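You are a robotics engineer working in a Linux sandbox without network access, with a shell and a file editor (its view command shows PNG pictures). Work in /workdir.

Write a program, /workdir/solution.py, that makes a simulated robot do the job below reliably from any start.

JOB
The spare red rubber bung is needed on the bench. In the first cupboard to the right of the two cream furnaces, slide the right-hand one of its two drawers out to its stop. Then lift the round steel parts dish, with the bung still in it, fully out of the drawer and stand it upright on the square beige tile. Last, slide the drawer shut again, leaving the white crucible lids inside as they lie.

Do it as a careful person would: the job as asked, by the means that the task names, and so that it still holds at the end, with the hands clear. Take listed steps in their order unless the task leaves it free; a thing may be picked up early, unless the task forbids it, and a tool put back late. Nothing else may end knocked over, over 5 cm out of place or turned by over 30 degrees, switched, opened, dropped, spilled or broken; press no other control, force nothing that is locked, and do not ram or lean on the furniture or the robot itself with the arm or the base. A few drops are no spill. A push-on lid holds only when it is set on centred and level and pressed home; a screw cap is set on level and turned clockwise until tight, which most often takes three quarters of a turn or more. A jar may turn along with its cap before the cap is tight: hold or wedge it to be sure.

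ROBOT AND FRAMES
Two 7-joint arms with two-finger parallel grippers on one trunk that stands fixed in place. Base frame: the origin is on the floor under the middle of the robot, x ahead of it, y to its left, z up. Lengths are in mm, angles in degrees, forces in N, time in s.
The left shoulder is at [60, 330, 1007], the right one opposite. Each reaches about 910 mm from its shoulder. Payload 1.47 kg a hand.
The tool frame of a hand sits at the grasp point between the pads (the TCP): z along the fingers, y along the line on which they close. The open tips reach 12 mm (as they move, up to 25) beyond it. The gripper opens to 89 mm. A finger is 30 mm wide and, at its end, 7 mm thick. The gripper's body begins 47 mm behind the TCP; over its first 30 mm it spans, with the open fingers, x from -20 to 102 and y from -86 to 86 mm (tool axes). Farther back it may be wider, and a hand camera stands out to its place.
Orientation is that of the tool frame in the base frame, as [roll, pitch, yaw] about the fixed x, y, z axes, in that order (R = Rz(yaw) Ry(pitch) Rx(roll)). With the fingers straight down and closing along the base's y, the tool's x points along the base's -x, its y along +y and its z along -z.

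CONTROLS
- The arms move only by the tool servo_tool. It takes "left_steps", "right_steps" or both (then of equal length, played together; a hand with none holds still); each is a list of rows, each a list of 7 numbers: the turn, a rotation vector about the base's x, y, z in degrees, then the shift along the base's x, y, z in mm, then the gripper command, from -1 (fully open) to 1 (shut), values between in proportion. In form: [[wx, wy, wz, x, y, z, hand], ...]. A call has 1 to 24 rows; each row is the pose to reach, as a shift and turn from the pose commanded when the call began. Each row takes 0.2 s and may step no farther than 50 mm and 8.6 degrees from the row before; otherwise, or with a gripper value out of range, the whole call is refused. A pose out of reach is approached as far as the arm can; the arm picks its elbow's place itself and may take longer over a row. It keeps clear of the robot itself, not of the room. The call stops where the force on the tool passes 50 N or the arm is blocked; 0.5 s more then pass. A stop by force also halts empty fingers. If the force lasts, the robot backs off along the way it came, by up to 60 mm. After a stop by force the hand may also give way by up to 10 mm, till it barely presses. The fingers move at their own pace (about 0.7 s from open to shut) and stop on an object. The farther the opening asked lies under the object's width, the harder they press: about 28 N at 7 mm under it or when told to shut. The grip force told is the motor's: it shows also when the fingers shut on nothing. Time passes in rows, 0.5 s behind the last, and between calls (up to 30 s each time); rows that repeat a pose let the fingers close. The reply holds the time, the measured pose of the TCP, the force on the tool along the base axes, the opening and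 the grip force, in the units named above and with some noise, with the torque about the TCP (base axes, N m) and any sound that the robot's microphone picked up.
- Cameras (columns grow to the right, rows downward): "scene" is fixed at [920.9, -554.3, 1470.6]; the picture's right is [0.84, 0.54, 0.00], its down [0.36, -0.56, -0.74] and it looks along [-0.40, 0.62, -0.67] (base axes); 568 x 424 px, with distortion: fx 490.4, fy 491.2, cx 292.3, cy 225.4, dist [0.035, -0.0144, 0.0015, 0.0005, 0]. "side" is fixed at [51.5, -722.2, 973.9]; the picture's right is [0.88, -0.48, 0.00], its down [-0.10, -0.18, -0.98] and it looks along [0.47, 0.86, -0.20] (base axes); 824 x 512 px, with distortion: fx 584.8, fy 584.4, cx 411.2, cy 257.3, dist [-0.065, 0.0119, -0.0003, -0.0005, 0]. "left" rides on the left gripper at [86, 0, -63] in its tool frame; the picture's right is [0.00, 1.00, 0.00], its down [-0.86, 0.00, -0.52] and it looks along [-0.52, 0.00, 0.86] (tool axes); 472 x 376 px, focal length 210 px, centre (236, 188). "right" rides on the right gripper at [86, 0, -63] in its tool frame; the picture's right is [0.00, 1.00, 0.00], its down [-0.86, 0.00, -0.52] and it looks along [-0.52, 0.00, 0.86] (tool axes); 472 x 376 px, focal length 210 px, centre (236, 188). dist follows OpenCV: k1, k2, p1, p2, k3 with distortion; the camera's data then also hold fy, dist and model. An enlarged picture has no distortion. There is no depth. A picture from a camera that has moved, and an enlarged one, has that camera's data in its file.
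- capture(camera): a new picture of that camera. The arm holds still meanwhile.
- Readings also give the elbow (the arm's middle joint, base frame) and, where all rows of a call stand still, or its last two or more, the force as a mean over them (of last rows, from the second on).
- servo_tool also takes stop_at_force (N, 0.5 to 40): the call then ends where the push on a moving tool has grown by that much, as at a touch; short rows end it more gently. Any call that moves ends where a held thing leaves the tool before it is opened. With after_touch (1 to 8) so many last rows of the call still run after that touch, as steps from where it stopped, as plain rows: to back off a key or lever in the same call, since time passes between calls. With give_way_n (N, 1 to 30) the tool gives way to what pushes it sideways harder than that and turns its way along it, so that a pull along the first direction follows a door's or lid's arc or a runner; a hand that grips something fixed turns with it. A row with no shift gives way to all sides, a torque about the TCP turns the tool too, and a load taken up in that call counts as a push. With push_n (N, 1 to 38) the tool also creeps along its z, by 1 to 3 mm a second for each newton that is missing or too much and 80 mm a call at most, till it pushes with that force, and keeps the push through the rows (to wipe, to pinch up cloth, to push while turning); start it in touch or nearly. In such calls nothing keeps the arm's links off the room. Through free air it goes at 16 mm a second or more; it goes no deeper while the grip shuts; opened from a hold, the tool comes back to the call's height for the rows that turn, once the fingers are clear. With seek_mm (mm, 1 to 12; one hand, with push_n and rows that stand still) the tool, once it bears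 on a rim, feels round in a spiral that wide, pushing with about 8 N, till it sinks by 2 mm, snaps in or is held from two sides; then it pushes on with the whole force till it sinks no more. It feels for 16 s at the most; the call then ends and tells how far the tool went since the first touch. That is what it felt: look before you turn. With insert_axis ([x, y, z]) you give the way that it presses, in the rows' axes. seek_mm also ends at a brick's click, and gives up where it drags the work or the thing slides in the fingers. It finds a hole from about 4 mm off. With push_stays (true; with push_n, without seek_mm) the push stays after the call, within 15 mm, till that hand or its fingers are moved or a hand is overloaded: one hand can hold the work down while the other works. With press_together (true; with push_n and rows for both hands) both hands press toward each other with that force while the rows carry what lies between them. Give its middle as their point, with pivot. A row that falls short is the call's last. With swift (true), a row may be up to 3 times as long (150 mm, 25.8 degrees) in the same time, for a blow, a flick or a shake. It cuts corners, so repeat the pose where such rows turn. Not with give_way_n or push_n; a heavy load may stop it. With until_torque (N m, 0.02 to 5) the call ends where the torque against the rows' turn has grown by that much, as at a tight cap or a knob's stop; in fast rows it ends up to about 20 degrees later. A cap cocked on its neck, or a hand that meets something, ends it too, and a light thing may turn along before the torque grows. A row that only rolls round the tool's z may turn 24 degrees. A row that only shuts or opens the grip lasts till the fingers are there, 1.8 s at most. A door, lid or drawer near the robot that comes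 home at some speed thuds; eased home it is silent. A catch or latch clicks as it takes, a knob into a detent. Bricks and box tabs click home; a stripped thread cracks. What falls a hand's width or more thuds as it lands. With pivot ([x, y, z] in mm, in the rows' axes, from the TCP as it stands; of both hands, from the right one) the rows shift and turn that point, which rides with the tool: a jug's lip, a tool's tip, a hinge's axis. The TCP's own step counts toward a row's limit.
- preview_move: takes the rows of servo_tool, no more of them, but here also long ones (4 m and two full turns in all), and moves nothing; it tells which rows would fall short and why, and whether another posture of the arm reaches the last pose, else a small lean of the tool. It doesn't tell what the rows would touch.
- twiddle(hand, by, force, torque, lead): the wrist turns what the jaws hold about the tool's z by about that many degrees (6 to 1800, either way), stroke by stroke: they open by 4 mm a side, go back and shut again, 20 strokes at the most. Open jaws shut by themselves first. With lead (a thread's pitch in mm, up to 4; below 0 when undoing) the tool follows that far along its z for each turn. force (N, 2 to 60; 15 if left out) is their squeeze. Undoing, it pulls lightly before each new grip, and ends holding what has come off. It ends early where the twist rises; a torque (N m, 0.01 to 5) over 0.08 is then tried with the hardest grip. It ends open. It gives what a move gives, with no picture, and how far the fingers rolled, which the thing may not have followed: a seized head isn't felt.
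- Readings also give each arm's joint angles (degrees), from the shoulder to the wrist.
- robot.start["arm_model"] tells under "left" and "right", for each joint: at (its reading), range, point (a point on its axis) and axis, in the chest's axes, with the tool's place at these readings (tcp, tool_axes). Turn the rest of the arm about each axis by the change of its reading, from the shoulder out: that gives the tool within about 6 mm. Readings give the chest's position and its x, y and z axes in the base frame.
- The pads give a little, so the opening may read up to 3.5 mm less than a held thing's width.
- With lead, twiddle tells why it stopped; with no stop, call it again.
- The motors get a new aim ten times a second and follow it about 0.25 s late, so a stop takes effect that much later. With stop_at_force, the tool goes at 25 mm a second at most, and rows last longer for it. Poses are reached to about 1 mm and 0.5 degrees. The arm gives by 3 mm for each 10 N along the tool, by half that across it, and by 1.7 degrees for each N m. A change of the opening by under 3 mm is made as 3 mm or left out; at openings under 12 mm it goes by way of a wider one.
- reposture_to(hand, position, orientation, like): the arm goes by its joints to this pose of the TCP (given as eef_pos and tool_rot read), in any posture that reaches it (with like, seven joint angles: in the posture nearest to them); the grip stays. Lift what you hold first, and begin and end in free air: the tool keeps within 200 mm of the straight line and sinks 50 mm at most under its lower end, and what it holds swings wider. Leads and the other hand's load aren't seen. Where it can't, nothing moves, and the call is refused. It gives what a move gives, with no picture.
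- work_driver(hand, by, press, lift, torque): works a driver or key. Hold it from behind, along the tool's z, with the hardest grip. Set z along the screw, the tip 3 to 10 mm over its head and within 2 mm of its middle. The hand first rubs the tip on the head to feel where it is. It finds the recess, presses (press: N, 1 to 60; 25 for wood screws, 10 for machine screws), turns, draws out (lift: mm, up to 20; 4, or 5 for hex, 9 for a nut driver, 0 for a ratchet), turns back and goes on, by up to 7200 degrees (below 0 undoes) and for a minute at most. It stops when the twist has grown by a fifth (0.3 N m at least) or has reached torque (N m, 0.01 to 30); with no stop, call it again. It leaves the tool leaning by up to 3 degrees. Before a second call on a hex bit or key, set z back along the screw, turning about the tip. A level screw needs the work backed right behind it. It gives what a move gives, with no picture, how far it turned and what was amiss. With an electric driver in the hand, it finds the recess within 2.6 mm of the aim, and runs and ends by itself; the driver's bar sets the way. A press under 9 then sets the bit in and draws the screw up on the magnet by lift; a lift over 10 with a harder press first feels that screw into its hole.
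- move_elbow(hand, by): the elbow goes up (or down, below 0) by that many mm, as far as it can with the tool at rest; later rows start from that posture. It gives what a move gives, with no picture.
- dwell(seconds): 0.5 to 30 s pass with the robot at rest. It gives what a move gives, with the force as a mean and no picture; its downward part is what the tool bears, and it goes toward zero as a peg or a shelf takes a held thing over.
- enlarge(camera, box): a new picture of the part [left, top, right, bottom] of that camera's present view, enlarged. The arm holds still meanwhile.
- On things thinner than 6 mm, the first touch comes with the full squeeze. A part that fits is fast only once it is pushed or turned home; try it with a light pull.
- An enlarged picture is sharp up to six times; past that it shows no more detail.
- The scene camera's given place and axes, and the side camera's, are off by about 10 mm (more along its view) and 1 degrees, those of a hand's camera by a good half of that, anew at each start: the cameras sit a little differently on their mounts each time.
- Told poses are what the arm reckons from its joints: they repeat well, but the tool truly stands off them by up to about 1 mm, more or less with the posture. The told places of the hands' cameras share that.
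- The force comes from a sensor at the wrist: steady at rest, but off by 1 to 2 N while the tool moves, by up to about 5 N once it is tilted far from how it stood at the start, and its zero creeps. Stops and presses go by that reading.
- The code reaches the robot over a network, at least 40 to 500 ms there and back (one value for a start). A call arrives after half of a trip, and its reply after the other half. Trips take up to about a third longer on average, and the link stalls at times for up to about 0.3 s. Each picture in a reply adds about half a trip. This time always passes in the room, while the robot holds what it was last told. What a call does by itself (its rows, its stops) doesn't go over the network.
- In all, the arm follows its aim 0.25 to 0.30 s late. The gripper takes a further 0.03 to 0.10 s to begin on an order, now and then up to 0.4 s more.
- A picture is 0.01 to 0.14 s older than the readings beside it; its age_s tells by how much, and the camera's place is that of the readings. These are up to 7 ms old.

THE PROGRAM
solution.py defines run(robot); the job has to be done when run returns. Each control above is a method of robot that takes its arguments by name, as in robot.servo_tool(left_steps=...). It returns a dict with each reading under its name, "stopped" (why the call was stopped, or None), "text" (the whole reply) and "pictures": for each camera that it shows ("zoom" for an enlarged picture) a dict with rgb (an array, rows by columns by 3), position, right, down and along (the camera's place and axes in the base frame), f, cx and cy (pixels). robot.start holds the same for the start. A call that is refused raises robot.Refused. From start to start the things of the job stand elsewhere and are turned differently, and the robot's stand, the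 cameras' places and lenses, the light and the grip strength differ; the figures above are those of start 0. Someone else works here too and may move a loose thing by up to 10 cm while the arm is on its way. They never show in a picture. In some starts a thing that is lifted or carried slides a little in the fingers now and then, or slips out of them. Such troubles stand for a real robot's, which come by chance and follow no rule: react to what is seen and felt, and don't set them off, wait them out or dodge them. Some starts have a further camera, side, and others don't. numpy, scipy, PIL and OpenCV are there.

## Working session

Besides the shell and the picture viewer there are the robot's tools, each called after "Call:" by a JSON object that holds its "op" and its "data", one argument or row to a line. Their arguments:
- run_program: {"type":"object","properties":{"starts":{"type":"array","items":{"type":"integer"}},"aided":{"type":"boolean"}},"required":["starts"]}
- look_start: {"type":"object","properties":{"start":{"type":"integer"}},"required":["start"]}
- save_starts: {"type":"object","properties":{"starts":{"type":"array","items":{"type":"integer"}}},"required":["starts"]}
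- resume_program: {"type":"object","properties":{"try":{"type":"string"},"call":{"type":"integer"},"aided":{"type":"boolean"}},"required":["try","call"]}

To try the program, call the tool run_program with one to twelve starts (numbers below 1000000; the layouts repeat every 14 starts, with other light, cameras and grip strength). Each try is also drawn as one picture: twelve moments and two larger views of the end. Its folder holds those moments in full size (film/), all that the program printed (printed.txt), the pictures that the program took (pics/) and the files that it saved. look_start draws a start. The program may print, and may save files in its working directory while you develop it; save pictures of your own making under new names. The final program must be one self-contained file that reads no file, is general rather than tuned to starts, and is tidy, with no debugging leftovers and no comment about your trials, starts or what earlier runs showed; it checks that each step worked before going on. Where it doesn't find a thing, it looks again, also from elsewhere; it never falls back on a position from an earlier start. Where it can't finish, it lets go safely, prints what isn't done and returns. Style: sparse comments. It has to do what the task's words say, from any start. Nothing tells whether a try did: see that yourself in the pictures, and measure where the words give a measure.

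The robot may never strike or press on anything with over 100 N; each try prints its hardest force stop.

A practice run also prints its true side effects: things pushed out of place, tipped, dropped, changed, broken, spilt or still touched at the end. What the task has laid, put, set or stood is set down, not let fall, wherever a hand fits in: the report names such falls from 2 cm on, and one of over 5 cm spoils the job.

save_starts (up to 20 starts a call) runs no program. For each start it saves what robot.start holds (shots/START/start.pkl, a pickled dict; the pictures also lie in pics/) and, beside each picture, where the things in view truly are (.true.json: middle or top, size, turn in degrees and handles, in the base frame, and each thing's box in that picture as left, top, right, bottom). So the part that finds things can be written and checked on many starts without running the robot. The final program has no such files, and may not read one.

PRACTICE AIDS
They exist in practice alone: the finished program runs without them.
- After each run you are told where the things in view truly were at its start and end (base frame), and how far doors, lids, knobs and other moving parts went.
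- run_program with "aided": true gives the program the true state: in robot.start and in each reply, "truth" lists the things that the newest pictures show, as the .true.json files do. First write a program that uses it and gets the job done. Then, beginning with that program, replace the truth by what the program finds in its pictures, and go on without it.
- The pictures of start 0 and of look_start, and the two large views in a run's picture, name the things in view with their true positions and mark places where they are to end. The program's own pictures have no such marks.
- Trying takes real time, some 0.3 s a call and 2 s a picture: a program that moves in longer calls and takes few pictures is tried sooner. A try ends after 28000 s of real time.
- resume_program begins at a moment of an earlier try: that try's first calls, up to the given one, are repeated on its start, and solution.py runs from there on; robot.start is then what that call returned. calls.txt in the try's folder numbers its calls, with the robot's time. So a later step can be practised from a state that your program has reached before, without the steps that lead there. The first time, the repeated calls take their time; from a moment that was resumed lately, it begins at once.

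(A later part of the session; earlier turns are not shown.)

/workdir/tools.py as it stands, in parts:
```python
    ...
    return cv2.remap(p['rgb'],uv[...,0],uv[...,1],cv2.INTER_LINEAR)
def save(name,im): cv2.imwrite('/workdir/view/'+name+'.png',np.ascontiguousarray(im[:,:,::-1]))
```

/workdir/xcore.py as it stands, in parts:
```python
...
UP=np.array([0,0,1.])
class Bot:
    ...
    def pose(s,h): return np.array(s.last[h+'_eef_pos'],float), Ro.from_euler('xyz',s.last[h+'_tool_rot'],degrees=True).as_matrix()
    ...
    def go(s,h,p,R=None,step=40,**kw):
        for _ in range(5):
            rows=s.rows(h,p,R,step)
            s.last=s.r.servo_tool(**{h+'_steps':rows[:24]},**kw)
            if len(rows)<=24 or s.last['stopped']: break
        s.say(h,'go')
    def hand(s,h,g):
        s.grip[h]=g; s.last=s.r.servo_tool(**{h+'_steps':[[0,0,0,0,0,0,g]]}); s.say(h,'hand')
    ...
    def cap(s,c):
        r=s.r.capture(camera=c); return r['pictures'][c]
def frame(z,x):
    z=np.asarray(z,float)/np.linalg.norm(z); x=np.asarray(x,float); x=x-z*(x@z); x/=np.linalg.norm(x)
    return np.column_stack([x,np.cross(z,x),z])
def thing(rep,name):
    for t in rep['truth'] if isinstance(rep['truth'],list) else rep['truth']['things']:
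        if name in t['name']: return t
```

View /workdir/runs/002_start13/film.png

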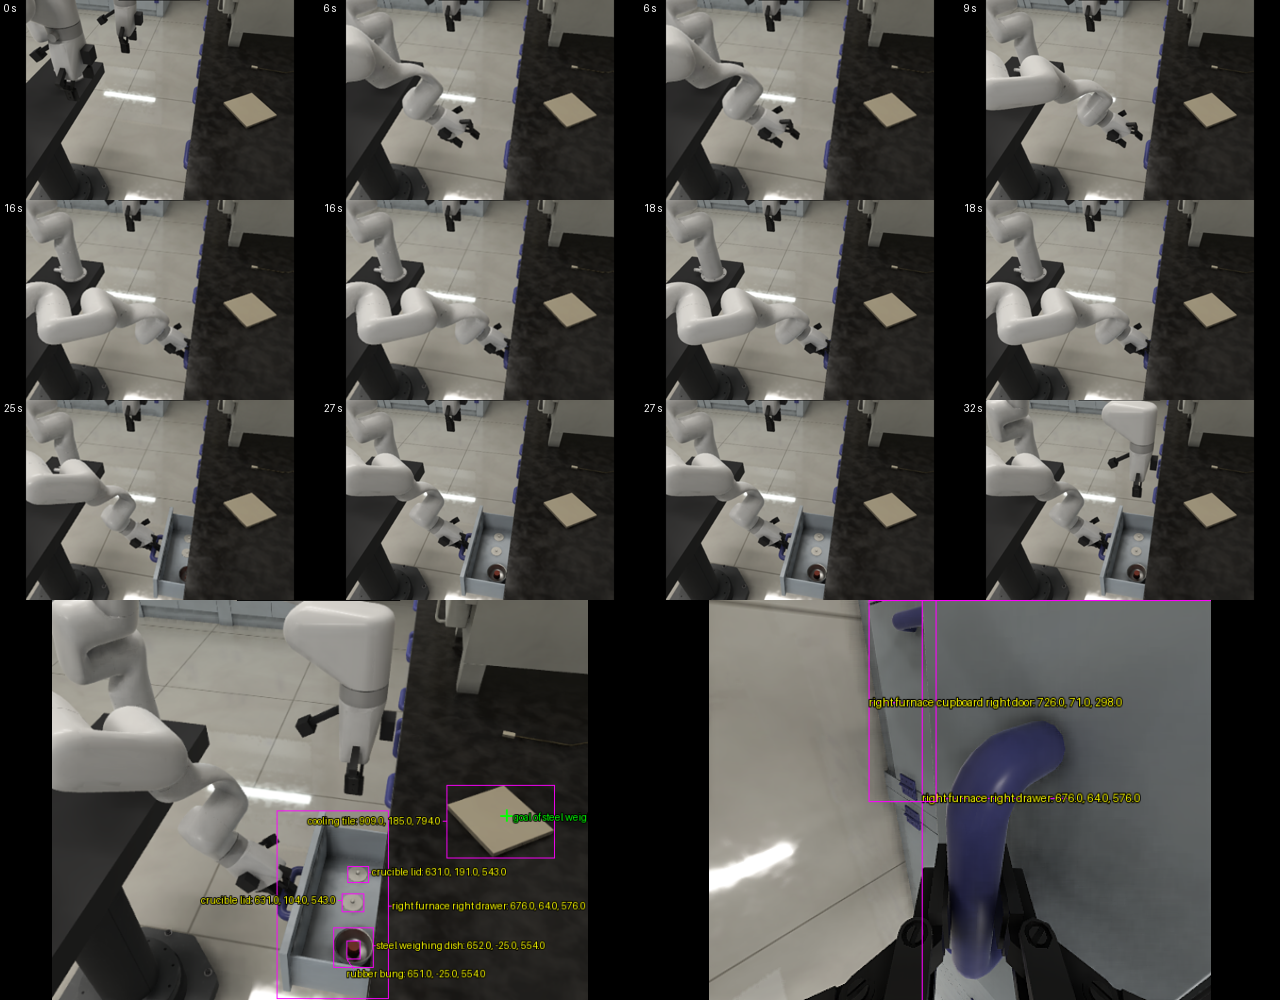

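```bash
cd /workdir/runs/002_start13; ls . pics film; cut -c1-330 printed.txt | head -70; cat calls.txt | cut -c1-150 | head -8
```

```text
.:
calls.txt
film
film.png
pics
printed.txt
solution.py

film:
00_0s.png
01_6s.png
02_6s.png
03_9s.png
04_16s.png
05_16s.png
06_18s.png
07_18s.png
08_25s.png
09_27s.png
10_27s.png
11_32s.png

pics:
000_left.json
000_left.png
000_right.json
000_right.png
000_scene.json
000_scene.png
000_side.json
000_side.png
005_right.json
005_right.png
007_right.json
007_right.png
008_scene.json
008_scene.png
009_side.json
009_side.png
012_right.json
012_right.png
015_right.json
015_right.png
017_right.json
017_right.png
018_scene.json
018_scene.png
019_side.json
019_side.png
025_scene.json
025_scene.png
026_side.json
026_side.png
028_left.json
028_left.png
029_zoom.json
029_zoom.png
[{'name': 'right furnace right drawer', 'centre': [875.0, 64.0, 576.0], 'handles': [[682.0, 64.0, 598.0]], 'moves': 'slides', 'axis': [-1.0, 0.0, 0.0], 'now': 0.0, 'shut_open': [0.0, 360.0]}, {'name': 'cooling tile', 'centre': [909.0, 185.0, 794.0], 'size': [150.0, 150.0, 12.0], 'yaw': 36.0, 'tilt': 0, 'foot_top_z': [788.0, 800.
go left 1.6 [400.0, 330.3, 1049.6] [-179.8, 0.2, -180.0] F [0.1, 0.0, -0.2] w 88.8 0.0 q [31.6, -30.7, -24.8, 129.0, -12.4, 79.4, -167.7] None []
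every row is in reach
go right 5.6 [526.9, -15.6, 753.3] [135.0, -0.2, 90.1] F [-1.3, 1.3, -1.5] w 88.8 0.1 q [40.7, 30.6, -2.5, 120.7, -108.7, 26.5, 51.0] None []
t: 5.6
left_eef_pos: [400.2, 329.8, 1049.8]
left_tool_rot: [-179.9, 0.2, -180.0]
left_wrist_force: [0.2, 0.3, 0.0]
left_torque: [-0.05, 0.03, 0.0]
left_width: 88.8
left_grasp_force: 0.2
left_joint angles: [31.7, -30.7, -24.6, 128.9, -12.4, 79.4, -167.6]
left_elbow: [-20.9, 405.9, 1282.9]
right_eef_pos: [526.9, -15.6, 753.3]
right_tool_rot: [135.0, -0.2, 90.1]
right_wrist_force: [-1.3, 1.3, -1.5]
right_torque: [-0.11, -0.23, -0.16]
right_width: 88.8
right_grasp_force: 0.1
right_joint angles: [40.7, 30.6, -2.5, 120.7, -108.7, 26.5, 51.0]
right_elbow: [209.0, -205.0, 1232.0]
right joints allow a turn about the tool's z of: [130.0, -320.0]
chest position: [-0.1, 0.3, 1007.1]
chest axes: [[1.0, 0.0, 0.0], [0.0, 1.0, -0.0001], [0.0, 0.0001, 1.0]]
go right 7.8 [610.5, 63.5, 668.7] [135.1, 0.2, 90.0] F [-1.3, 1.5, -0.8] w 88.8 0.0 q [40.2, 57.6, -1.3, 88.8, -97.2, 26.1, 39.0] None []
hand right 11.0 [610.3, 63.1, 668.9] [135.1, 0.0, 90.1] F [-1.1, 1.2, -1.0] w 44.9 0.1 q [40.2, 57.5, -1.4, 89.0, -97.6, 25.9, 39.4] None []
go right 12.4 [654.4, 65.0, 627.1] [134.8, 0.1, 89.8] F [-1.3, 1.3, -0.7] w 44.9 0.0 q [37.2, 69.5, -1.0, 74.1, -94.5, 24.8, 33.5] None []
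go right 15.5 [681.7, 63.6, 597.6] [134.8, 0.1, 89.8] F [-1.0, 1.3, -1.0] w 44.9 0.1 q [34.7, 78.5, 0.2, 62.5, -91.3, 24.2, 27.4] None []
t: 15.5
left_eef_pos: [400.2, 329.8, 1049.8]
left_tool_rot: [-179.9, 0.2, -180.0]
left_wrist_force: [-0.1, 0.0, 0.2]
left_torque: [0.01, -0.01, 0.0]
left_width: 88.8
left_grasp_force: 0.0
left_joint angles: [31.7, -30.7, -24.7, 128.9, -12.4, 79.4, -167.6]
left_elbow: [-20.9, 405.9, 1282.9]
right_eef_pos: [681.7, 63.6, 597.6]
right_tool_rot: [134.8, 0.1, 89.8]
right_wrist_force: [-1.0, 1.3, -1.0]
right_torque: [-0.11, -0.17, -0.15]
right_width: 44.9
right_grasp_force: 0.1
right_joint angles: [34.7, 78.5, 0.2, 62.5, -91.3, 24.2, 27.4]
right_elbow: [305.1, -161.1, 1014.0]
right joints allow a turn about the tool's z of: [150.0, -200.0]
chest position: [-0.1, 0.2, 1007.1]
chest axes: [[1.0, 0.0, 0.0], [0.0, 1.0, 0.0], [0.0, 0.0, 1.0]]
hand right 17.3 [682.0, 63.6, 597.9] [135.2, 0.3, 89.9] F [-0.6, 1.4, -0.7] w 21.6 27.1 q [34.4, 78.5, 0.6, 62.4, -90.5, 24.2, 26.1] None []
go right 20.9 [633.1, 63.6, 597.9] [134.9, 0.1, 90.1] F [2.7, 2.4, -0.6] w 21.6 28.0 q [39.6, 71.6, -2.7, 75.0, -98.4, 24.6, 40.4] None []
["right joints allow a turn about the tool's z of: [140.0, -210.0]", 'chest position: [-0.1, 0.2, 1007.1]', 'chest axes: [[1.0, 0.0, 0.0], [0.0, 1.0, 0.0], [0.0, 0.0, 1.0]]'] [{'name': 'right furnace right drawer', 'centre': [826.0, 64.0, 576.0], 'handles': [[633.0, 64.0, 598.0]], 'moves': 'slides', 'axis': [-1.0, 0.0, 0.0], 'no
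go right 22.8 [583.1, 63.5, 598.1] [134.9, 0.1, 90.2] F [2.4, 2.5, -0.3] w 21.6 28.0 q [44.1, 66.1, -3.5, 85.4, -104.0, 27.0, 50.6] None []
["right joints allow a turn about the tool's z of: [130.0, -220.0]", 'chest position: [-0.1, 0.2, 1007.1]', 'chest axes: [[1.0, 0.0, 0.0], [0.0, 1.0, 0.0], [0.0, 0.0, 1.0]]'] [{'name': 'right furnace right drawer', 'centre': [776.0, 64.0, 576.0], 'handles': [[583.0, 64.0, 598.0]], 'moves': 'slides', 'axis': [-1.0, 0.0, 0.0], 'no
go right 24.8 [533.8, 63.4, 598.0] [134.8, 0.1, 90.2] F [2.9, 2.5, -0.5] w 21.6 27.7 q [48.0, 61.8, -2.9, 94.2, -107.2, 30.4, 57.9] None []
["right joints allow a turn about the tool's z of: [160.0, -230.0]", 'chest position: [-0.1, 0.2, 1007.1]', 'chest axes: [[1.0, 0.0, 0.0], [0.0, 1.0, 0.0], [0.0, 0.0, 1.0]]'] [{'name': 'right furnace right drawer', 'centre': [727.0, 64.0, 576.0], 'handles': [[534.0, 64.0, 598.0]], 'moves': 'slides', 'axis': [-1.0, 0.0, 0.0], 'no
go right 26.7 [483.2, 63.6, 598.2] [134.8, 0.1, 90.2] F [2.5, 2.4, -0.6] w 21.6 28.0 q [51.7, 58.3, -1.4, 101.9, -108.4, 34.3, 63.5] None []
["right joints allow a turn about the tool's z of: [160.0, -240.0]", 'chest position: [-0.1, 0.2, 1007.1]', 'chest axes: [[1.0, 0.0, -0.0001], [0.0, 1.0, 0.0], [0.0001, 0.0, 1.0]]'] [{'name': 'right furnace right drawer', 'centre': [676.0, 64.0, 576.0], 'handles': [[483.0, 64.0, 598.0]], 'moves': 'slides', 'axis': [-1.0, 0.0, 0.
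go left 30.7 [621.3, 94.3, 947.3] [180.0, 0.1, -180.0] F [-0.3, 0.2, -0.4] w 88.8 0.0 q [36.6, 29.2, -18.4, 82.2, 9.4, 70.0, -162.7] None []
1.50 times; it has an f, cx and cy of its own
1 1.6 s servo_tool
2 1.9 s preview_move
3 5.6 s servo_tool
4 6.0 s capture
5 7.8 s servo_tool
6 8.2 s capture
7 8.8 s capture
8 9.3 s capture
```

```bash
cd /workdir; cat > /tmp/tile.py <<'E'
import sys, cv2, numpy as np
out=sys.argv[1]; cols=int(sys.argv[2]); W=int(sys.argv[3]); ims=[]
for f in sys.argv[4:]:
    im=cv2.imread(f); im=cv2.resize(im,(W,int(W*0.7966)),interpolation=cv2.INTER_CUBIC if W>im.shape[1] else cv2.INTER_AREA)
    cv2.putText(im,'/'.join(f.split('/')[-3::2])[-28:] if f.count('/')>1 else f[-20:],(5,15),0,0.5,(0,255,255),1); ims.append(im)
while len(ims)%cols: ims.append(np.zeros_like(ims[0]))
cv2.imwrite('/workdir/view/'+out+'.png',np.vstack([np.hstack(ims[i:i+cols]) for i in range(0,len(ims),cols)]))
E
cp /tmp/tile.py tile.py; cd runs/002_start13/pics; python3 /tmp/tile.py a 3 560 005_right.png 007_right.png 012_right.png 015_right.png 028_left.png 029_zoom.png; cat 029_zoom.json; grep -o "{'name': 'steel[^}]*}" ../printed.txt | tail -1;  grep -o "{'name': 'rubber[^}]*}" ../printed.txt | tail -1; grep -o "{'name': 'crucible lid[^}]*}" ../printed.txt | tail -1
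```

```text
{"position": [535.0, 95.0, 1011.8], "right": [0.0001, 1.0, -0.0015], "down": [0.8546, 0.0007, 0.5193], "along": [0.5193, -0.0013, -0.8546], "f": 315.7, "cx": 237.5, "cy": 207.6, "age_s": 0.043}
```

View /workdir/view/a.png

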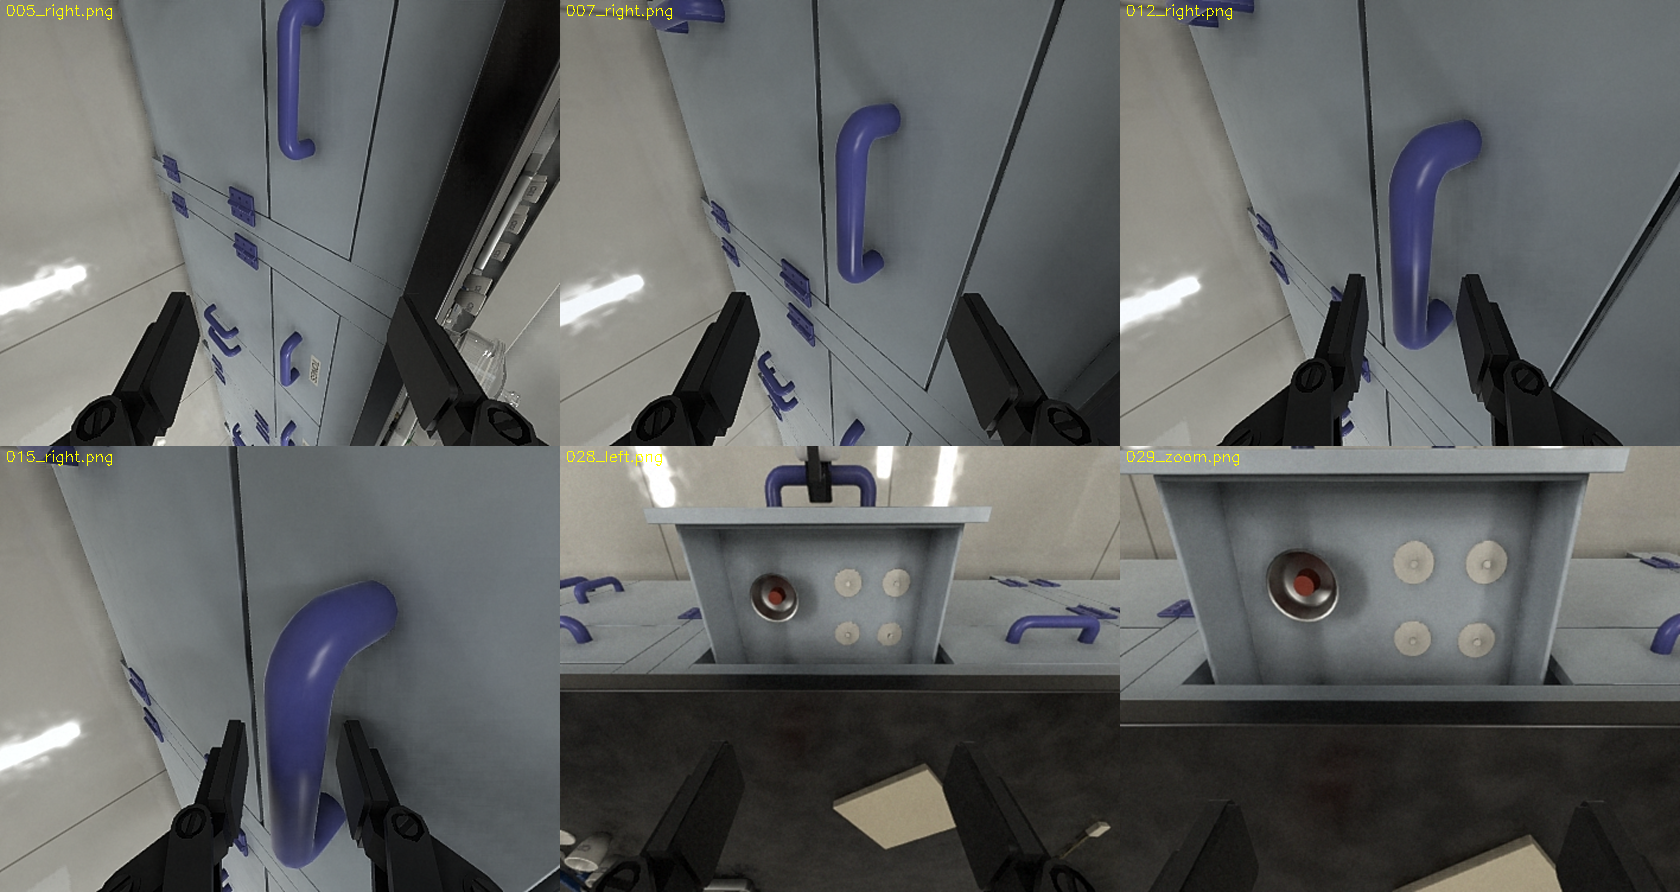

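```bash
cd /workdir; cat xcore.py > solution.py; cat >> solution.py <<'E'
def run(robot):
    b=Bot(robot); b.grip['right']=1
    h='right'; n=np.array([1.,0,0]); t=np.cross(UP,n)
    b.go(h,b.pose(h)[0]-n*140,step=10,give_way_n=10)
    b.go(h,b.pose(h)[0]-n*30,step=4,stop_at_force=12)
    print(b.last['text'].split('chest axes')[1])
    r=robot.capture(camera='left')
    for x in r['truth']: print(x)
    D=np.array(thing(r,'dish')['centre'])
    b.go('left',D+np.array([0,60,250]),frame(-UP,-n))
    b.cap('left')
    b.go('left',D+np.array([0,0,120]),frame(-UP,-n))
    b.cap('left')
    b.go('left',D+np.array([0,0,70]),frame(-UP,-n))
    b.cap('left');b.cap('scene');b.cap('side');b.cap('right')
    robot.enlarge(camera='scene',box=[150,250,400,424])
    b.go('left',D+np.array([0,60,250]),frame(-UP,-n))
    b.go('left',D+np.array([0,100,120]),frame(-UP-t*0.4,t))
    b.cap('left')
E
```

```text
(no output)
```

Call:
{"op": "resume_program", "data": {
  "try": "runs/002_start13",
  "call": 25,
  "aided": true
}}

```text
start 13: the program ran to its end; ended at 53 s after 16 calls; force stops 0; side effects: east4 drawer r is still touched; weighing dish was dragged, not carried; picture: runs/003_start13/film.png
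truly, at the start (base frame, mm): right furnace right drawer middle [875.0, 64.0, 576.0], slid to 0.0 (shut 0.0, open 360.0); cooling tile middle [909.0, 185.0, 794.0], turned 36.0 degrees
truly, at the end (base frame, mm): right furnace right drawer middle [552.0, 64.0, 576.0], slid to 323.3 (shut 0.0, open 360.0); steel weighing dish middle [528.0, -25.0, 554.0], turned 0.0 degrees; cooling tile middle [909.0, 185.0, 794.0], turned 36.0 degrees; crucible lid middle [507.0, 104.0, 543.0], turned -97.0 degrees; rubber bung middle [527.0, -25.0, 554.0], turned 0.0 degrees; crucible lid middle [605.0, 104.0, 543.0], turned -103.0 degrees; crucible lid middle [507.0, 191.0, 543.0], turned -77.0 degrees; crucible lid middle [607.0, 189.0, 543.0], turned -97.0 degrees; crucible lid middle [705.0, 25.0, 543.0], turned -92.0 degrees; crucible lid middle [706.0, 105.0, 543.0], turned -77.0 degrees; crucible lid middle [705.0, -64.0, 543.0], turned -93.0 degrees; crucible lid middle [709.0, 191.0, 543.0], turned -98.0 degrees; crucible lid middle [802.0, 105.0, 543.0], turned 0.0 degrees; crucible lid middle [809.0, 20.0, 543.0], turned -83.0 degrees; crucible lid middle [805.0, 187.0, 543.0], turned -102.0 degrees; crucible lid middle [806.0, -64.0, 543.0], turned -99.0 degrees
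truly, parts that move: right furnace right drawer slides from 0 (shut) to 360 (open) mm: 0 at the start, 0 to 323.3 on the way, 323.3 at the end; right furnace cupboard right door turns from 0 (shut) to 105 (open) degrees: 0 at the start, 0 to 0 on the way, 0 at the end; right furnace left drawer slides from 0 (shut) to 360 (open) mm: 0 at the start, 0 to 0 on the way, 0 at the end
oves': 'slides', 'axis': [-1.0, 0.0, 0.0], 'now': 322.4, 'shut_open': [0.0, 360.0]}
{'name': 'steel weighing dish', 'centre': [529.0, -25.0, 554.0], 'size': [83.0, 85.0, 34.0], 'yaw': 0.0, 'tilt': 0, 'foot_top_z': [537.0, 571.0]}
{'name': 'cooling tile', 'centre': [909.0, 185.0, 794.0], 'size': [150.0, 150.0, 12.0], 'yaw': 36.0, 'tilt': 0, 'foot_top_z': [788.0, 800.0]}
{'name': 'crucible lid', 'centre': [508.0, 104.0, 543.0], 'size': [51.0, 51.0, 13.0], 'yaw': -97.0, 'tilt': 0, 'foot_top_z': [537.0, 550.0]}
{'name': 'rubber bung', 'centre': [528.0, -25.0, 554.0], 'size': [30.0, 30.0, 26.0], 'yaw': 0.0, 'tilt': 0, 'foot_top_z': [541.0, 567.0]}
{'name': 'crucible lid', 'centre': [508.0, 191.0, 543.0], 'size': [51.0, 51.0, 13.0], 'yaw': -77.0, 'tilt': 0, 'foot_top_z': [537.0, 550.0]}
{'name': 'crucible lid', 'centre': [606.0, 104.0, 543.0], 'size': [51.0, 51.0, 13.0], 'yaw': -103.0, 'tilt': 0, 'foot_top_z': [537.0, 550.0]}
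{'name': 'crucible lid', 'centre': [608.0, 189.0, 543.0], 'size': [51.0, 51.0, 13.0], 'yaw': -97.0, 'tilt': 0, 'foot_top_z': [537.0, 550.0]}
{'name': 'crucible lid', 'centre': [706.0, 25.0, 543.0], 'size': [51.0, 51.0, 13.0], 'yaw': -92.0, 'tilt': 0, 'foot_top_z': [537.0, 550.0]}
{'name': 'crucible lid', 'centre': [707.0, 105.0, 543.0], 'size': [51.0, 51.0, 13.0], 'yaw': -77.0, 'tilt': 0, 'foot_top_z': [537.0, 550.0]}
{'name': 'crucible lid', 'centre': [706.0, -64.0, 543.0], 'size': [51.0, 51.0, 13.0], 'yaw': -93.0, 'tilt': 0, 'foot_top_z': [537.0, 550.0]}
{'name': 'crucible lid', 'centre': [710.0, 191.0, 543.0], 'size': [51.0, 51.0, 13.0], 'yaw': -98.0, 'tilt': 0, 'foot_top_z': [537.0, 550.0]}
{'name': 'crucible lid', 'centre': [803.0, 105.0, 543.0], 'size': [51.0, 51.0, 13.0], 'yaw': 0.0, 'tilt': 0, 'foot_top_z': [537.0, 550.0]}
go left 38.6 [528.3, 35.3, 804.2] [-180.0, -0.2, -180.0] F [-0.2, -0.2, -0.1] w 88.8 0.0 q [46.2, 28.7, -15.5, 107.8, 10.6, 45.1, -155.0] None []
go left 41.1 [529.1, -24.8, 673.9] [-180.0, -0.2, -180.0] F [-0.2, 0.1, -0.3] w 88.8 0.1 q [46.7, 49.7, -10.7, 96.4, 14.3, 35.5, -152.0] None []
go left 43.1 [529.4, -25.1, 624.3] [179.8, 0.2, -179.9] F [-0.1, -0.2, -0.4] w 88.8 0.1 q [46.9, 56.8, -10.5, 93.2, 16.6, 31.5, -153.0] None []
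go left 48.1 [528.5, 35.3, 804.0] [-179.8, -0.1, -179.9] F [-0.2, 0.0, 0.0] w 88.8 0.0 q [46.3, 28.7, -15.6, 107.8, 10.8, 44.9, -155.0] None []
go left 51.8 [528.9, 62.8, 708.3] [-176.3, 16.4, 114.9] F [0.1, -0.3, 0.0] w 88.8 0.1 q [-40.9, 81.4, 72.6, 113.9, -86.7, 54.0, -175.2] None []
```

```bash
cd /workdir/runs/003_start13; head -5 printed.txt | cut -c1-300; cd pics; ls *.png | tr '\n' ' '; python3 /tmp/tile.py a 3 560 $(ls *.png | tail -9)
```

```text
go right 34.8 [360.2, 63.3, 598.1] [134.8, 0.3, 90.0] F [2.1, 3.2, 1.3] w 21.6 27.6 q [60.5, 52.8, 4.2, 115.5, -104.6, 44.2, 72.2] None []
go right 35.9 [359.7, 63.3, 598.1] [134.8, 0.2, 90.0] F [2.8, 3.3, 0.3] w 21.6 27.5 q [60.6, 52.8, 4.3, 115.6, -104.6, 44.2, 72.3] None []
: [[1.0, 0.0, 0.0], [0.0, 1.0, 0.0], [0.0, 0.0, 1.0]]
{'name': 'right furnace right drawer', 'centre': [553.0, 64.0, 576.0], 'handles': [[360.0, 64.0, 598.0]], 'moves': 'slides', 'axis': [-1.0, 0.0, 0.0], 'now': 322.4, 'shut_open': [0.0, 360.0]}
{'name': 'steel weighing dish', 'centre': [529.0, -25.0, 554.0], 'size': [83.0, 85.0, 34.0], 'yaw': 0.0, 'tilt': 0, 'foot_top_z': [537.0, 571.0]}
031_left.png 035_left.png 037_left.png 040_left.png 042_left.png 043_scene.png 044_side.png 045_right.png 046_zoom.png 050_left.png 
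```

View /workdir/view/a.png

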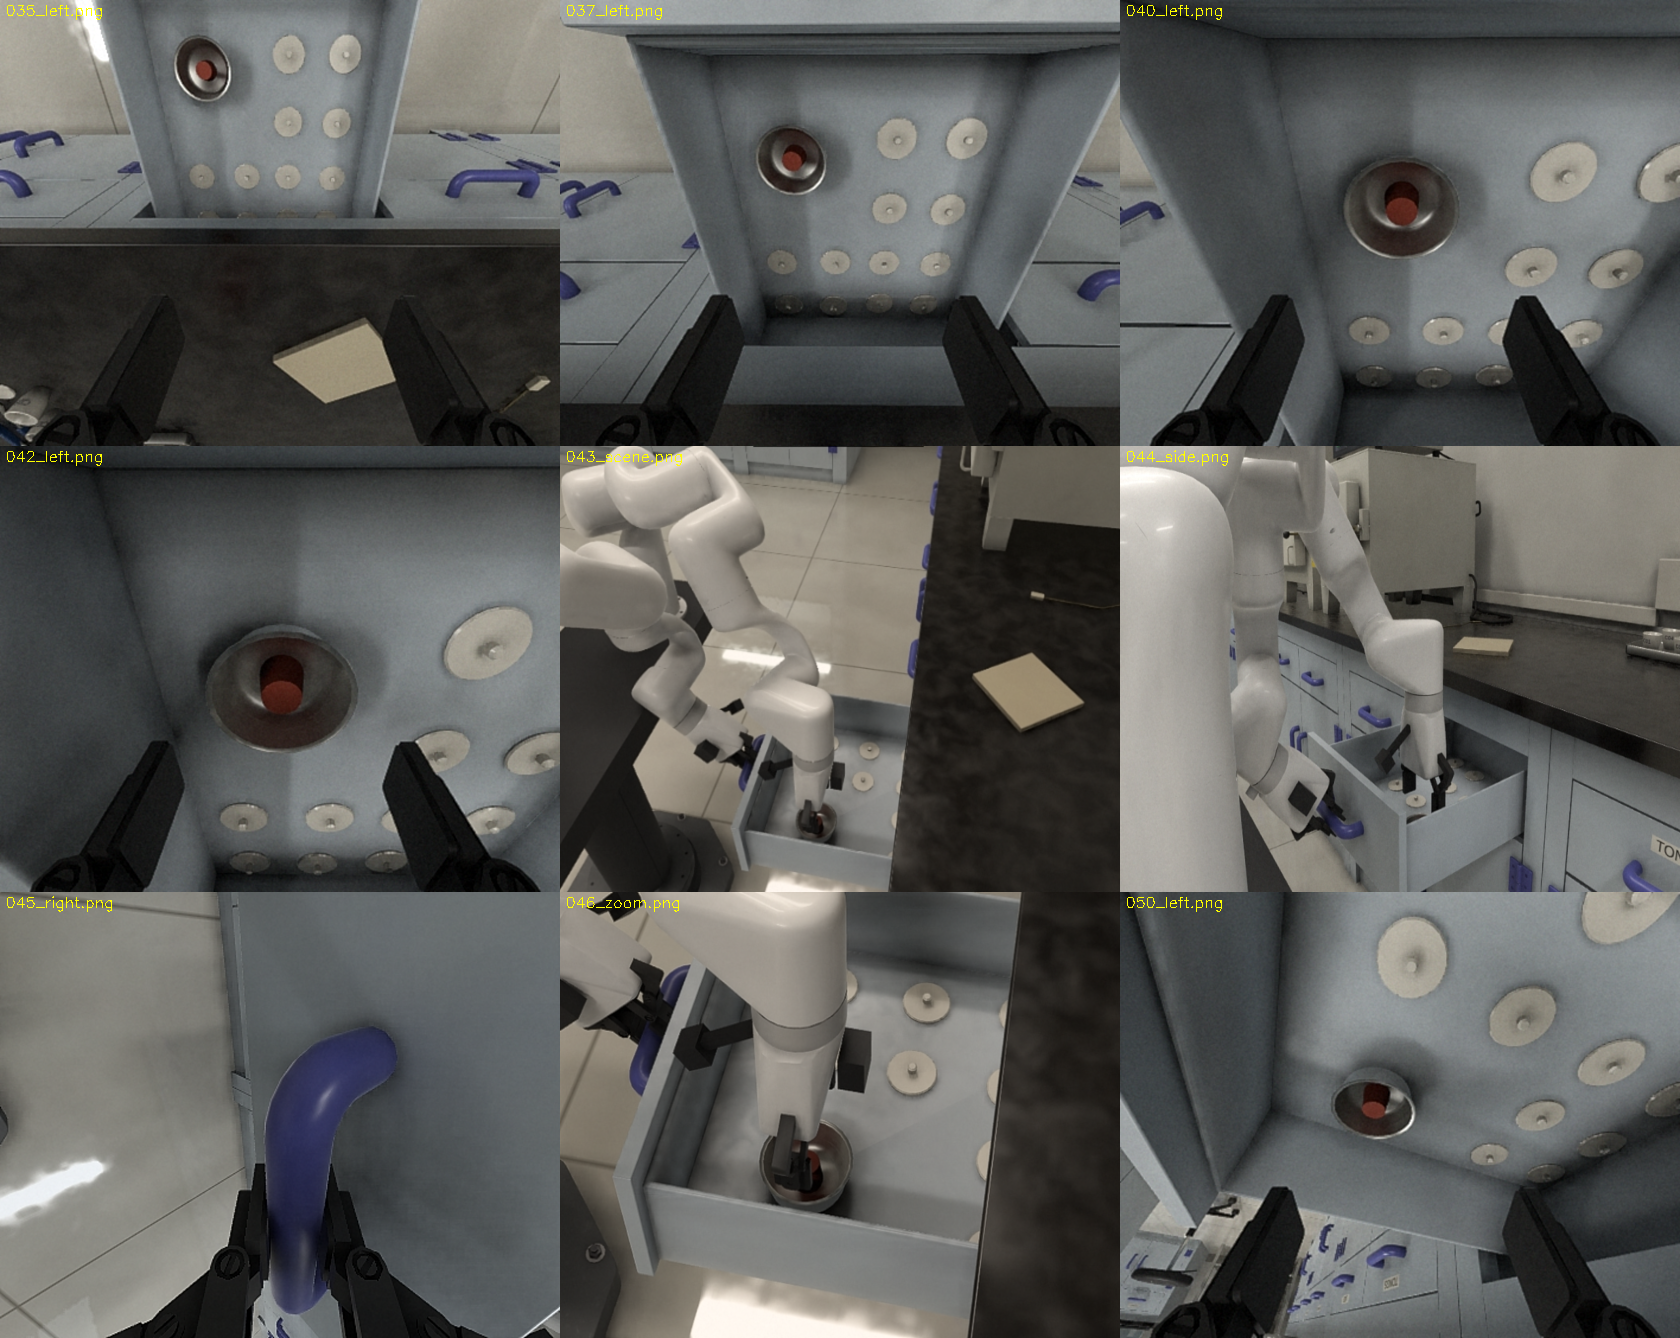

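```bash
cd /workdir; cat xcore.py > solution.py; cat >> solution.py <<'E'
def run(robot):
    b=Bot(robot); b.grip['right']=1
    h='right'; n=np.array([1.,0,0]); t=np.cross(UP,n)
    print(robot.preview_move(right_steps=[[0,0,0,-10*k,0,0,1] for k in range(1,5)])['text'])
    b.hand(h,0)
    p,R=b.pose(h)
    b.go(h,p-R[:,2]*15+[0,0,10]);b.go(h,p+[-10,0,120])
    b.go(h,[400,-300,950],frame(-UP,t))
    r=robot.capture(camera='left')
    D=np.array(thing(r,'dish')['centre']); D[2]=571
    h='left'
    # touch: front panel top, panel inside, side wall top
    b.hand(h,1)
    Rv=frame(-UP,-n)
    def touch(p,d,L):
        b.go(h,p); b.go(h,np.array(p)+np.array(d)*L,step=5,stop_at_force=3); b.go(h,p)
    b.go(h,[470,100,800],Rv)
    print('panel top'); touch([414,100,740],[0,0,-1],80)
    b.go(h,[500,100,740],Rv)
    print('floor'); touch([555,50,600],[0,0,-1],60)
    b.go(h,[555,50,740],Rv)
    print('side top'); touch([555,238,720],[0,0,-1],90)
    b.go(h,[555,50,740],Rv)
    for beta in (15,):
        o=t
        z=-UP*np.cos(np.radians(beta))-o*np.sin(np.radians(beta))
        R=frame(z,-n); P=D+o*41+z*0
        b.go(h,P-z*80,R); b.hand(h,0.45); b.cap(h)
        b.go(h,P,R,stop_at_force=4); b.cap(h)
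        b.hand(h,1)
        r=robot.capture(camera='left'); print(thing(r,'dish'),thing(r,'bung'))
        b.go(h,P+UP*60,step=8)
        r=robot.capture(camera='left'); print(thing(r,'dish'),thing(r,'bung'))
        print(robot.dwell(seconds=1)['left_wrist_force'])
        b.go(h,P+UP*290,step=15)
        r=robot.capture(camera='left'); print(thing(r,'dish'),thing(r,'bung'))
        b.cap('side'); b.cap('scene')
        p=r=robot.capture(camera='side')['pictures']['side']
        d=P+UP*290-p['position']; u=p['cx']+p['f']*(d@p['right'])/(d@p['along']); v=p['cy']+p['f']*(d@p['down'])/(d@p['along'])
        robot.enlarge(camera='side',box=[u-70,v-60,u+90,v+50])
E
```

```text
(no output)
```

Call:
{"op": "resume_program", "data": {
  "try": "runs/003_start13",
  "call": 28,
  "aided": true
}}

```text
start 13: the program ran to its end; ended at 97 s after 36 calls; force stops 0; side effects: weighing dish is still touched; picture: runs/004_start13/film.png
truly, at the start (base frame, mm): right furnace right drawer middle [875.0, 64.0, 576.0], slid to 0.0 (shut 0.0, open 360.0); cooling tile middle [909.0, 185.0, 794.0], turned 36.0 degrees
truly, at the end (base frame, mm): right furnace right drawer middle [554.0, 64.0, 576.0], slid to 321.4 (shut 0.0, open 360.0); steel weighing dish middle [531.0, -22.0, 843.0], turned 0.0 degrees; cooling tile middle [909.0, 185.0, 794.0], turned 36.0 degrees; rubber bung middle [530.0, -22.0, 843.0], turned 0.0 degrees; crucible lid middle [509.0, 104.0, 543.0], turned -97.0 degrees; crucible lid middle [607.0, 104.0, 543.0], turned -103.0 degrees; crucible lid middle [509.0, 191.0, 543.0], turned -77.0 degrees; crucible lid middle [707.0, 25.0, 543.0], turned -92.0 degrees; crucible lid middle [609.0, 189.0, 543.0], turned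 -97.0 degrees; crucible lid middle [707.0, -64.0, 543.0], turned -93.0 degrees; crucible lid middle [708.0, 105.0, 543.0], turned -77.0 degrees; crucible lid middle [711.0, 191.0, 543.0], turned -98.0 degrees; crucible lid middle [811.0, 20.0, 543.0], turned -83.0 degrees; crucible lid middle [804.0, 105.0, 543.0], turned 0.0 degrees
truly, parts that move: right furnace right drawer slides from 0 (shut) to 360 (open) mm: 0 at the start, 0 to 322.6 on the way, 321.4 at the end; right furnace cupboard right door turns from 0 (shut) to 105 (open) degrees: 0 at the start, 0 to 0 on the way, 0 at the end; right furnace left drawer slides from 0 (shut) to 360 (open) mm: 0 at the start, 0 to 0 on the way, 0 at the end
0.2, 104.1, 9.7, 38.7, -156.7] None []
side top
go left 67.7 [555.2, 236.5, 720.0] [-179.8, 0.4, 179.6] F [-0.2, -0.6, -0.3] w 0.0 22.5 q [6.0, 31.1, 4.5, 120.7, -4.7, 28.0, -166.4] None []
go left 71.0 [555.4, 238.8, 671.2] [-179.9, 0.3, 179.8] F [0.0, -0.1, 0.1] w 0.0 22.6 q [1.2, 38.9, 8.3, 118.6, -13.2, 23.0, -160.4] stopped in row 12 (left hand): the force on the tool changed by as much as was asked; the commanded pose now lies on the row's line, as far along as the tool got []
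go left 72.3 [554.0, 237.8, 719.5] [-179.9, 0.3, 179.8] F [-0.1, 0.1, -0.1] w 0.0 22.2 q [-0.9, 31.5, 10.9, 120.8, -11.9, 28.4, -161.2] None []
go left 74.3 [555.1, 50.1, 740.0] [180.0, 0.1, -179.8] F [-0.4, -0.1, -0.5] w 0.0 22.7 q [18.0, 38.2, 12.6, 104.2, -12.5, 38.8, -142.2] None []
go left 76.0 [529.8, 36.4, 649.5] [-165.1, 0.2, -179.9] F [-0.1, 0.0, -0.1] w 0.0 22.2 q [7.0, 49.5, 21.3, 111.7, -8.2, 15.4, -151.8] None []
hand left 77.5 [529.4, 36.2, 649.5] [-165.1, 0.0, 180.0] F [0.0, -0.1, -0.1] w 23.9 0.1 q [6.8, 49.6, 21.5, 111.6, -8.1, 15.7, -151.9] None []
go left 82.3 [528.8, 17.0, 570.2] [-165.1, 0.0, 180.0] F [0.0, 0.2, -0.1] w 23.9 0.0 q [12.7, 62.9, 17.5, 102.2, -8.1, 11.0, -151.9] None []
hand left 84.1 [529.2, 16.4, 571.9] [-164.6, 0.0, 180.0] F [-0.4, -0.8, 2.4] w 7.1 27.7 q [12.2, 62.8, 18.0, 102.4, -8.1, 10.7, -152.2] None []
{'name': 'steel weighing dish', 'centre': [531.0, -22.0, 554.0], 'size': [83.0, 85.0, 34.0], 'yaw': 1.0, 'tilt': 1, 'foot_top_z': [537.0, 572.0]} {'name': 'rubber bung', 'centre': [530.0, -22.0, 555.0], 'size': [30.0, 30.0, 26.0], 'yaw': 1.0, 'tilt': 1, 'foot_top_z': [541.0, 568.0]}
go left 87.3 [528.8, 16.6, 629.6] [-165.1, -0.1, 180.0] F [0.1, -0.1, -0.8] w 7.1 27.4 q [10.4, 53.5, 19.9, 107.9, -8.2, 14.8, -150.3] None []
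{'name': 'steel weighing dish', 'centre': [531.0, -22.0, 612.0], 'size': [83.0, 85.0, 34.0], 'yaw': 1.0, 'tilt': 2, 'foot_top_z': [593.0, 630.0]} {'name': 'rubber bung', 'centre': [530.0, -22.0, 612.0], 'size': [30.0, 30.0, 26.0], 'yaw': 0.0, 'tilt': 2, 'foot_top_z': [598.0, 625.0]}
[0.0, 0.1, -0.5]
go left 93.8 [528.7, 15.6, 861.0] [-165.1, -0.1, -179.9] F [0.0, 0.1, -0.6] w 7.1 28.4 q [-0.1, 23.5, 32.7, 112.0, 0.8, 40.5, -150.9] None []
{'name': 'steel weighing dish', 'centre': [531.0, -22.0, 843.0], 'size': [83.0, 85.0, 34.0], 'yaw': 1.0, 'tilt': 2, 'foot_top_z': [824.0, 861.0]} {'name': 'rubber bung', 'centre': [530.0, -22.0, 843.0], 'size': [30.0, 30.0, 26.0], 'yaw': 0.0, 'tilt': 2, 'foot_top_z': [829.0, 856.0]}
```

```bash
cd /workdir/runs/004_start13; head -22 printed.txt | cut -c1-260; cd pics; ls *.png | tr '\n' ' '; python3 /tmp/tile.py a 3 500 $(ls *.png | tail -9 | sed -n '1p;2p;3p;5p;7p;9p')
```

```text
right hand would fall short: row 1, 2, 3, 4 (row 1: the arm would meet the robot's body; short by 10.0 mm and 0.0 degrees; no clear posture reaches the last pose from here; it does with the tool turned by [0.0, 15.0, 0.0] degrees about the base axes)
hand right 39.1 [359.2, 63.3, 598.3] [134.8, 0.3, 90.1] F [-0.9, 1.5, -1.2] w 43.9 0.1 q [60.6, 52.8, 4.3, 115.6, -104.6, 44.2, 72.2] None []
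go right 40.2 [346.4, 63.0, 617.6] [134.8, 0.3, 90.1] F [-0.9, 1.8, -1.1] w 43.9 0.1 q [61.2, 48.9, 5.3, 119.0, -102.6, 44.9, 71.3] None []
go right 41.9 [349.1, 63.5, 719.4] [135.0, 0.0, 90.1] F [-1.1, 1.4, -1.0] w 43.9 0.0 q [58.8, 30.9, 7.2, 128.4, -93.6, 43.3, 59.4] None []
go right 45.1 [399.7, -300.1, 949.6] [-179.7, 0.0, 89.9] F [0.1, 0.3, 0.2] w 43.9 0.0 q [42.6, -29.0, -33.8, 142.5, -17.5, 63.6, -69.6] None []
hand left 47.4 [621.9, 94.3, 948.1] [-179.9, 0.2, -180.0] F [-0.1, -0.1, 0.0] w 0.0 23.0 q [36.6, 29.1, -18.3, 82.1, 9.4, 70.0, -162.7] None []
go left 49.5 [469.3, 99.7, 800.5] [-179.8, -0.2, -179.9] F [-0.1, 0.0, -0.2] w 0.0 22.4 q [43.5, 15.7, -14.3, 128.1, 6.8, 36.9, -155.6] None []
panel top
go left 51.0 [414.8, 100.7, 739.8] [-179.8, -0.2, -179.9] F [-0.1, 0.3, 0.4] w 0.0 22.8 q [47.7, 18.3, -13.6, 138.6, 11.1, 24.1, -155.3] None []
go left 53.9 [414.2, 99.8, 701.3] [-179.8, -0.3, -179.9] F [0.0, -0.2, 0.1] w 0.0 22.4 q [44.6, 25.1, -9.7, 137.5, 14.0, 18.3, -157.4] stopped in row 10 (left hand): the force on the tool changed by as much as was asked; the commanded pose now lies on the row'
go left 55.1 [413.5, 100.2, 740.0] [-179.8, -0.3, -179.9] F [0.0, 0.1, 0.0] w 0.0 22.5 q [46.3, 18.1, -12.3, 138.7, 10.1, 24.0, -154.5] None []
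go left 56.6 [500.6, 100.5, 739.4] [179.7, -0.3, -179.9] F [-0.1, 0.0, 0.0] w 0.0 23.1 q [40.8, 28.3, -13.0, 121.8, 11.5, 31.5, -160.5] None []
floor
go left 58.5 [554.2, 49.3, 599.6] [179.6, -0.2, -179.9] F [-0.2, 0.3, -0.1] w 0.0 22.4 q [37.3, 57.7, -7.7, 96.6, 14.0, 27.0, -159.3] None []
go left 61.3 [555.4, 49.7, 562.5] [179.7, -0.1, -179.9] F [-0.4, 0.3, 0.6] w 0.0 22.8 q [36.0, 63.6, -6.4, 92.7, 13.3, 24.7, -158.9] stopped in row 10 (left hand): the force on the tool changed by as much as was asked; the commanded pose now lies on the row's 
go left 63.2 [554.6, 50.2, 599.8] [179.7, -0.2, -179.9] F [-0.3, 0.0, 0.0] w 0.0 22.9 q [36.2, 57.6, -6.7, 96.8, 12.2, 26.7, -158.3] None []
go left 65.8 [555.2, 49.8, 740.0] [179.9, 0.1, -179.9] F [-0.1, -0.1, -0.1] w 0.0 22.7 q [38.9, 38.0, -10.2, 104.1, 9.7, 38.7, -156.7] None []
side top
go left 67.7 [555.2, 236.5, 720.0] [-179.8, 0.4, 179.6] F [-0.2, -0.6, -0.3] w 0.0 22.5 q [6.0, 31.1, 4.5, 120.7, -4.7, 28.0, -166.4] None []
go left 71.0 [555.4, 238.8, 671.2] [-179.9, 0.3, 179.8] F [0.0, -0.1, 0.1] w 0.0 22.6 q [1.2, 38.9, 8.3, 118.6, -13.2, 23.0, -160.4] stopped in row 12 (left hand): the force on the tool changed by as much as was asked; the commanded pose now lies on the row's 
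go left 72.3 [554.0, 237.8, 719.5] [-179.9, 0.3, 179.8] F [-0.1, 0.1, -0.1] w 0.0 22.2 q [-0.9, 31.5, 10.9, 120.8, -11.9, 28.4, -161.2] None []
go left 74.3 [555.1, 50.1, 740.0] [180.0, 0.1, -179.8] F [-0.4, -0.1, -0.5] w 0.0 22.7 q [18.0, 38.2, 12.6, 104.2, -12.5, 38.8, -142.2] None []
036_left.png 043_left.png 065_left.png 068_left.png 070_left.png 073_left.png 077_left.png 078_side.png 079_scene.png 080_side.png 081_zoom.png 
```

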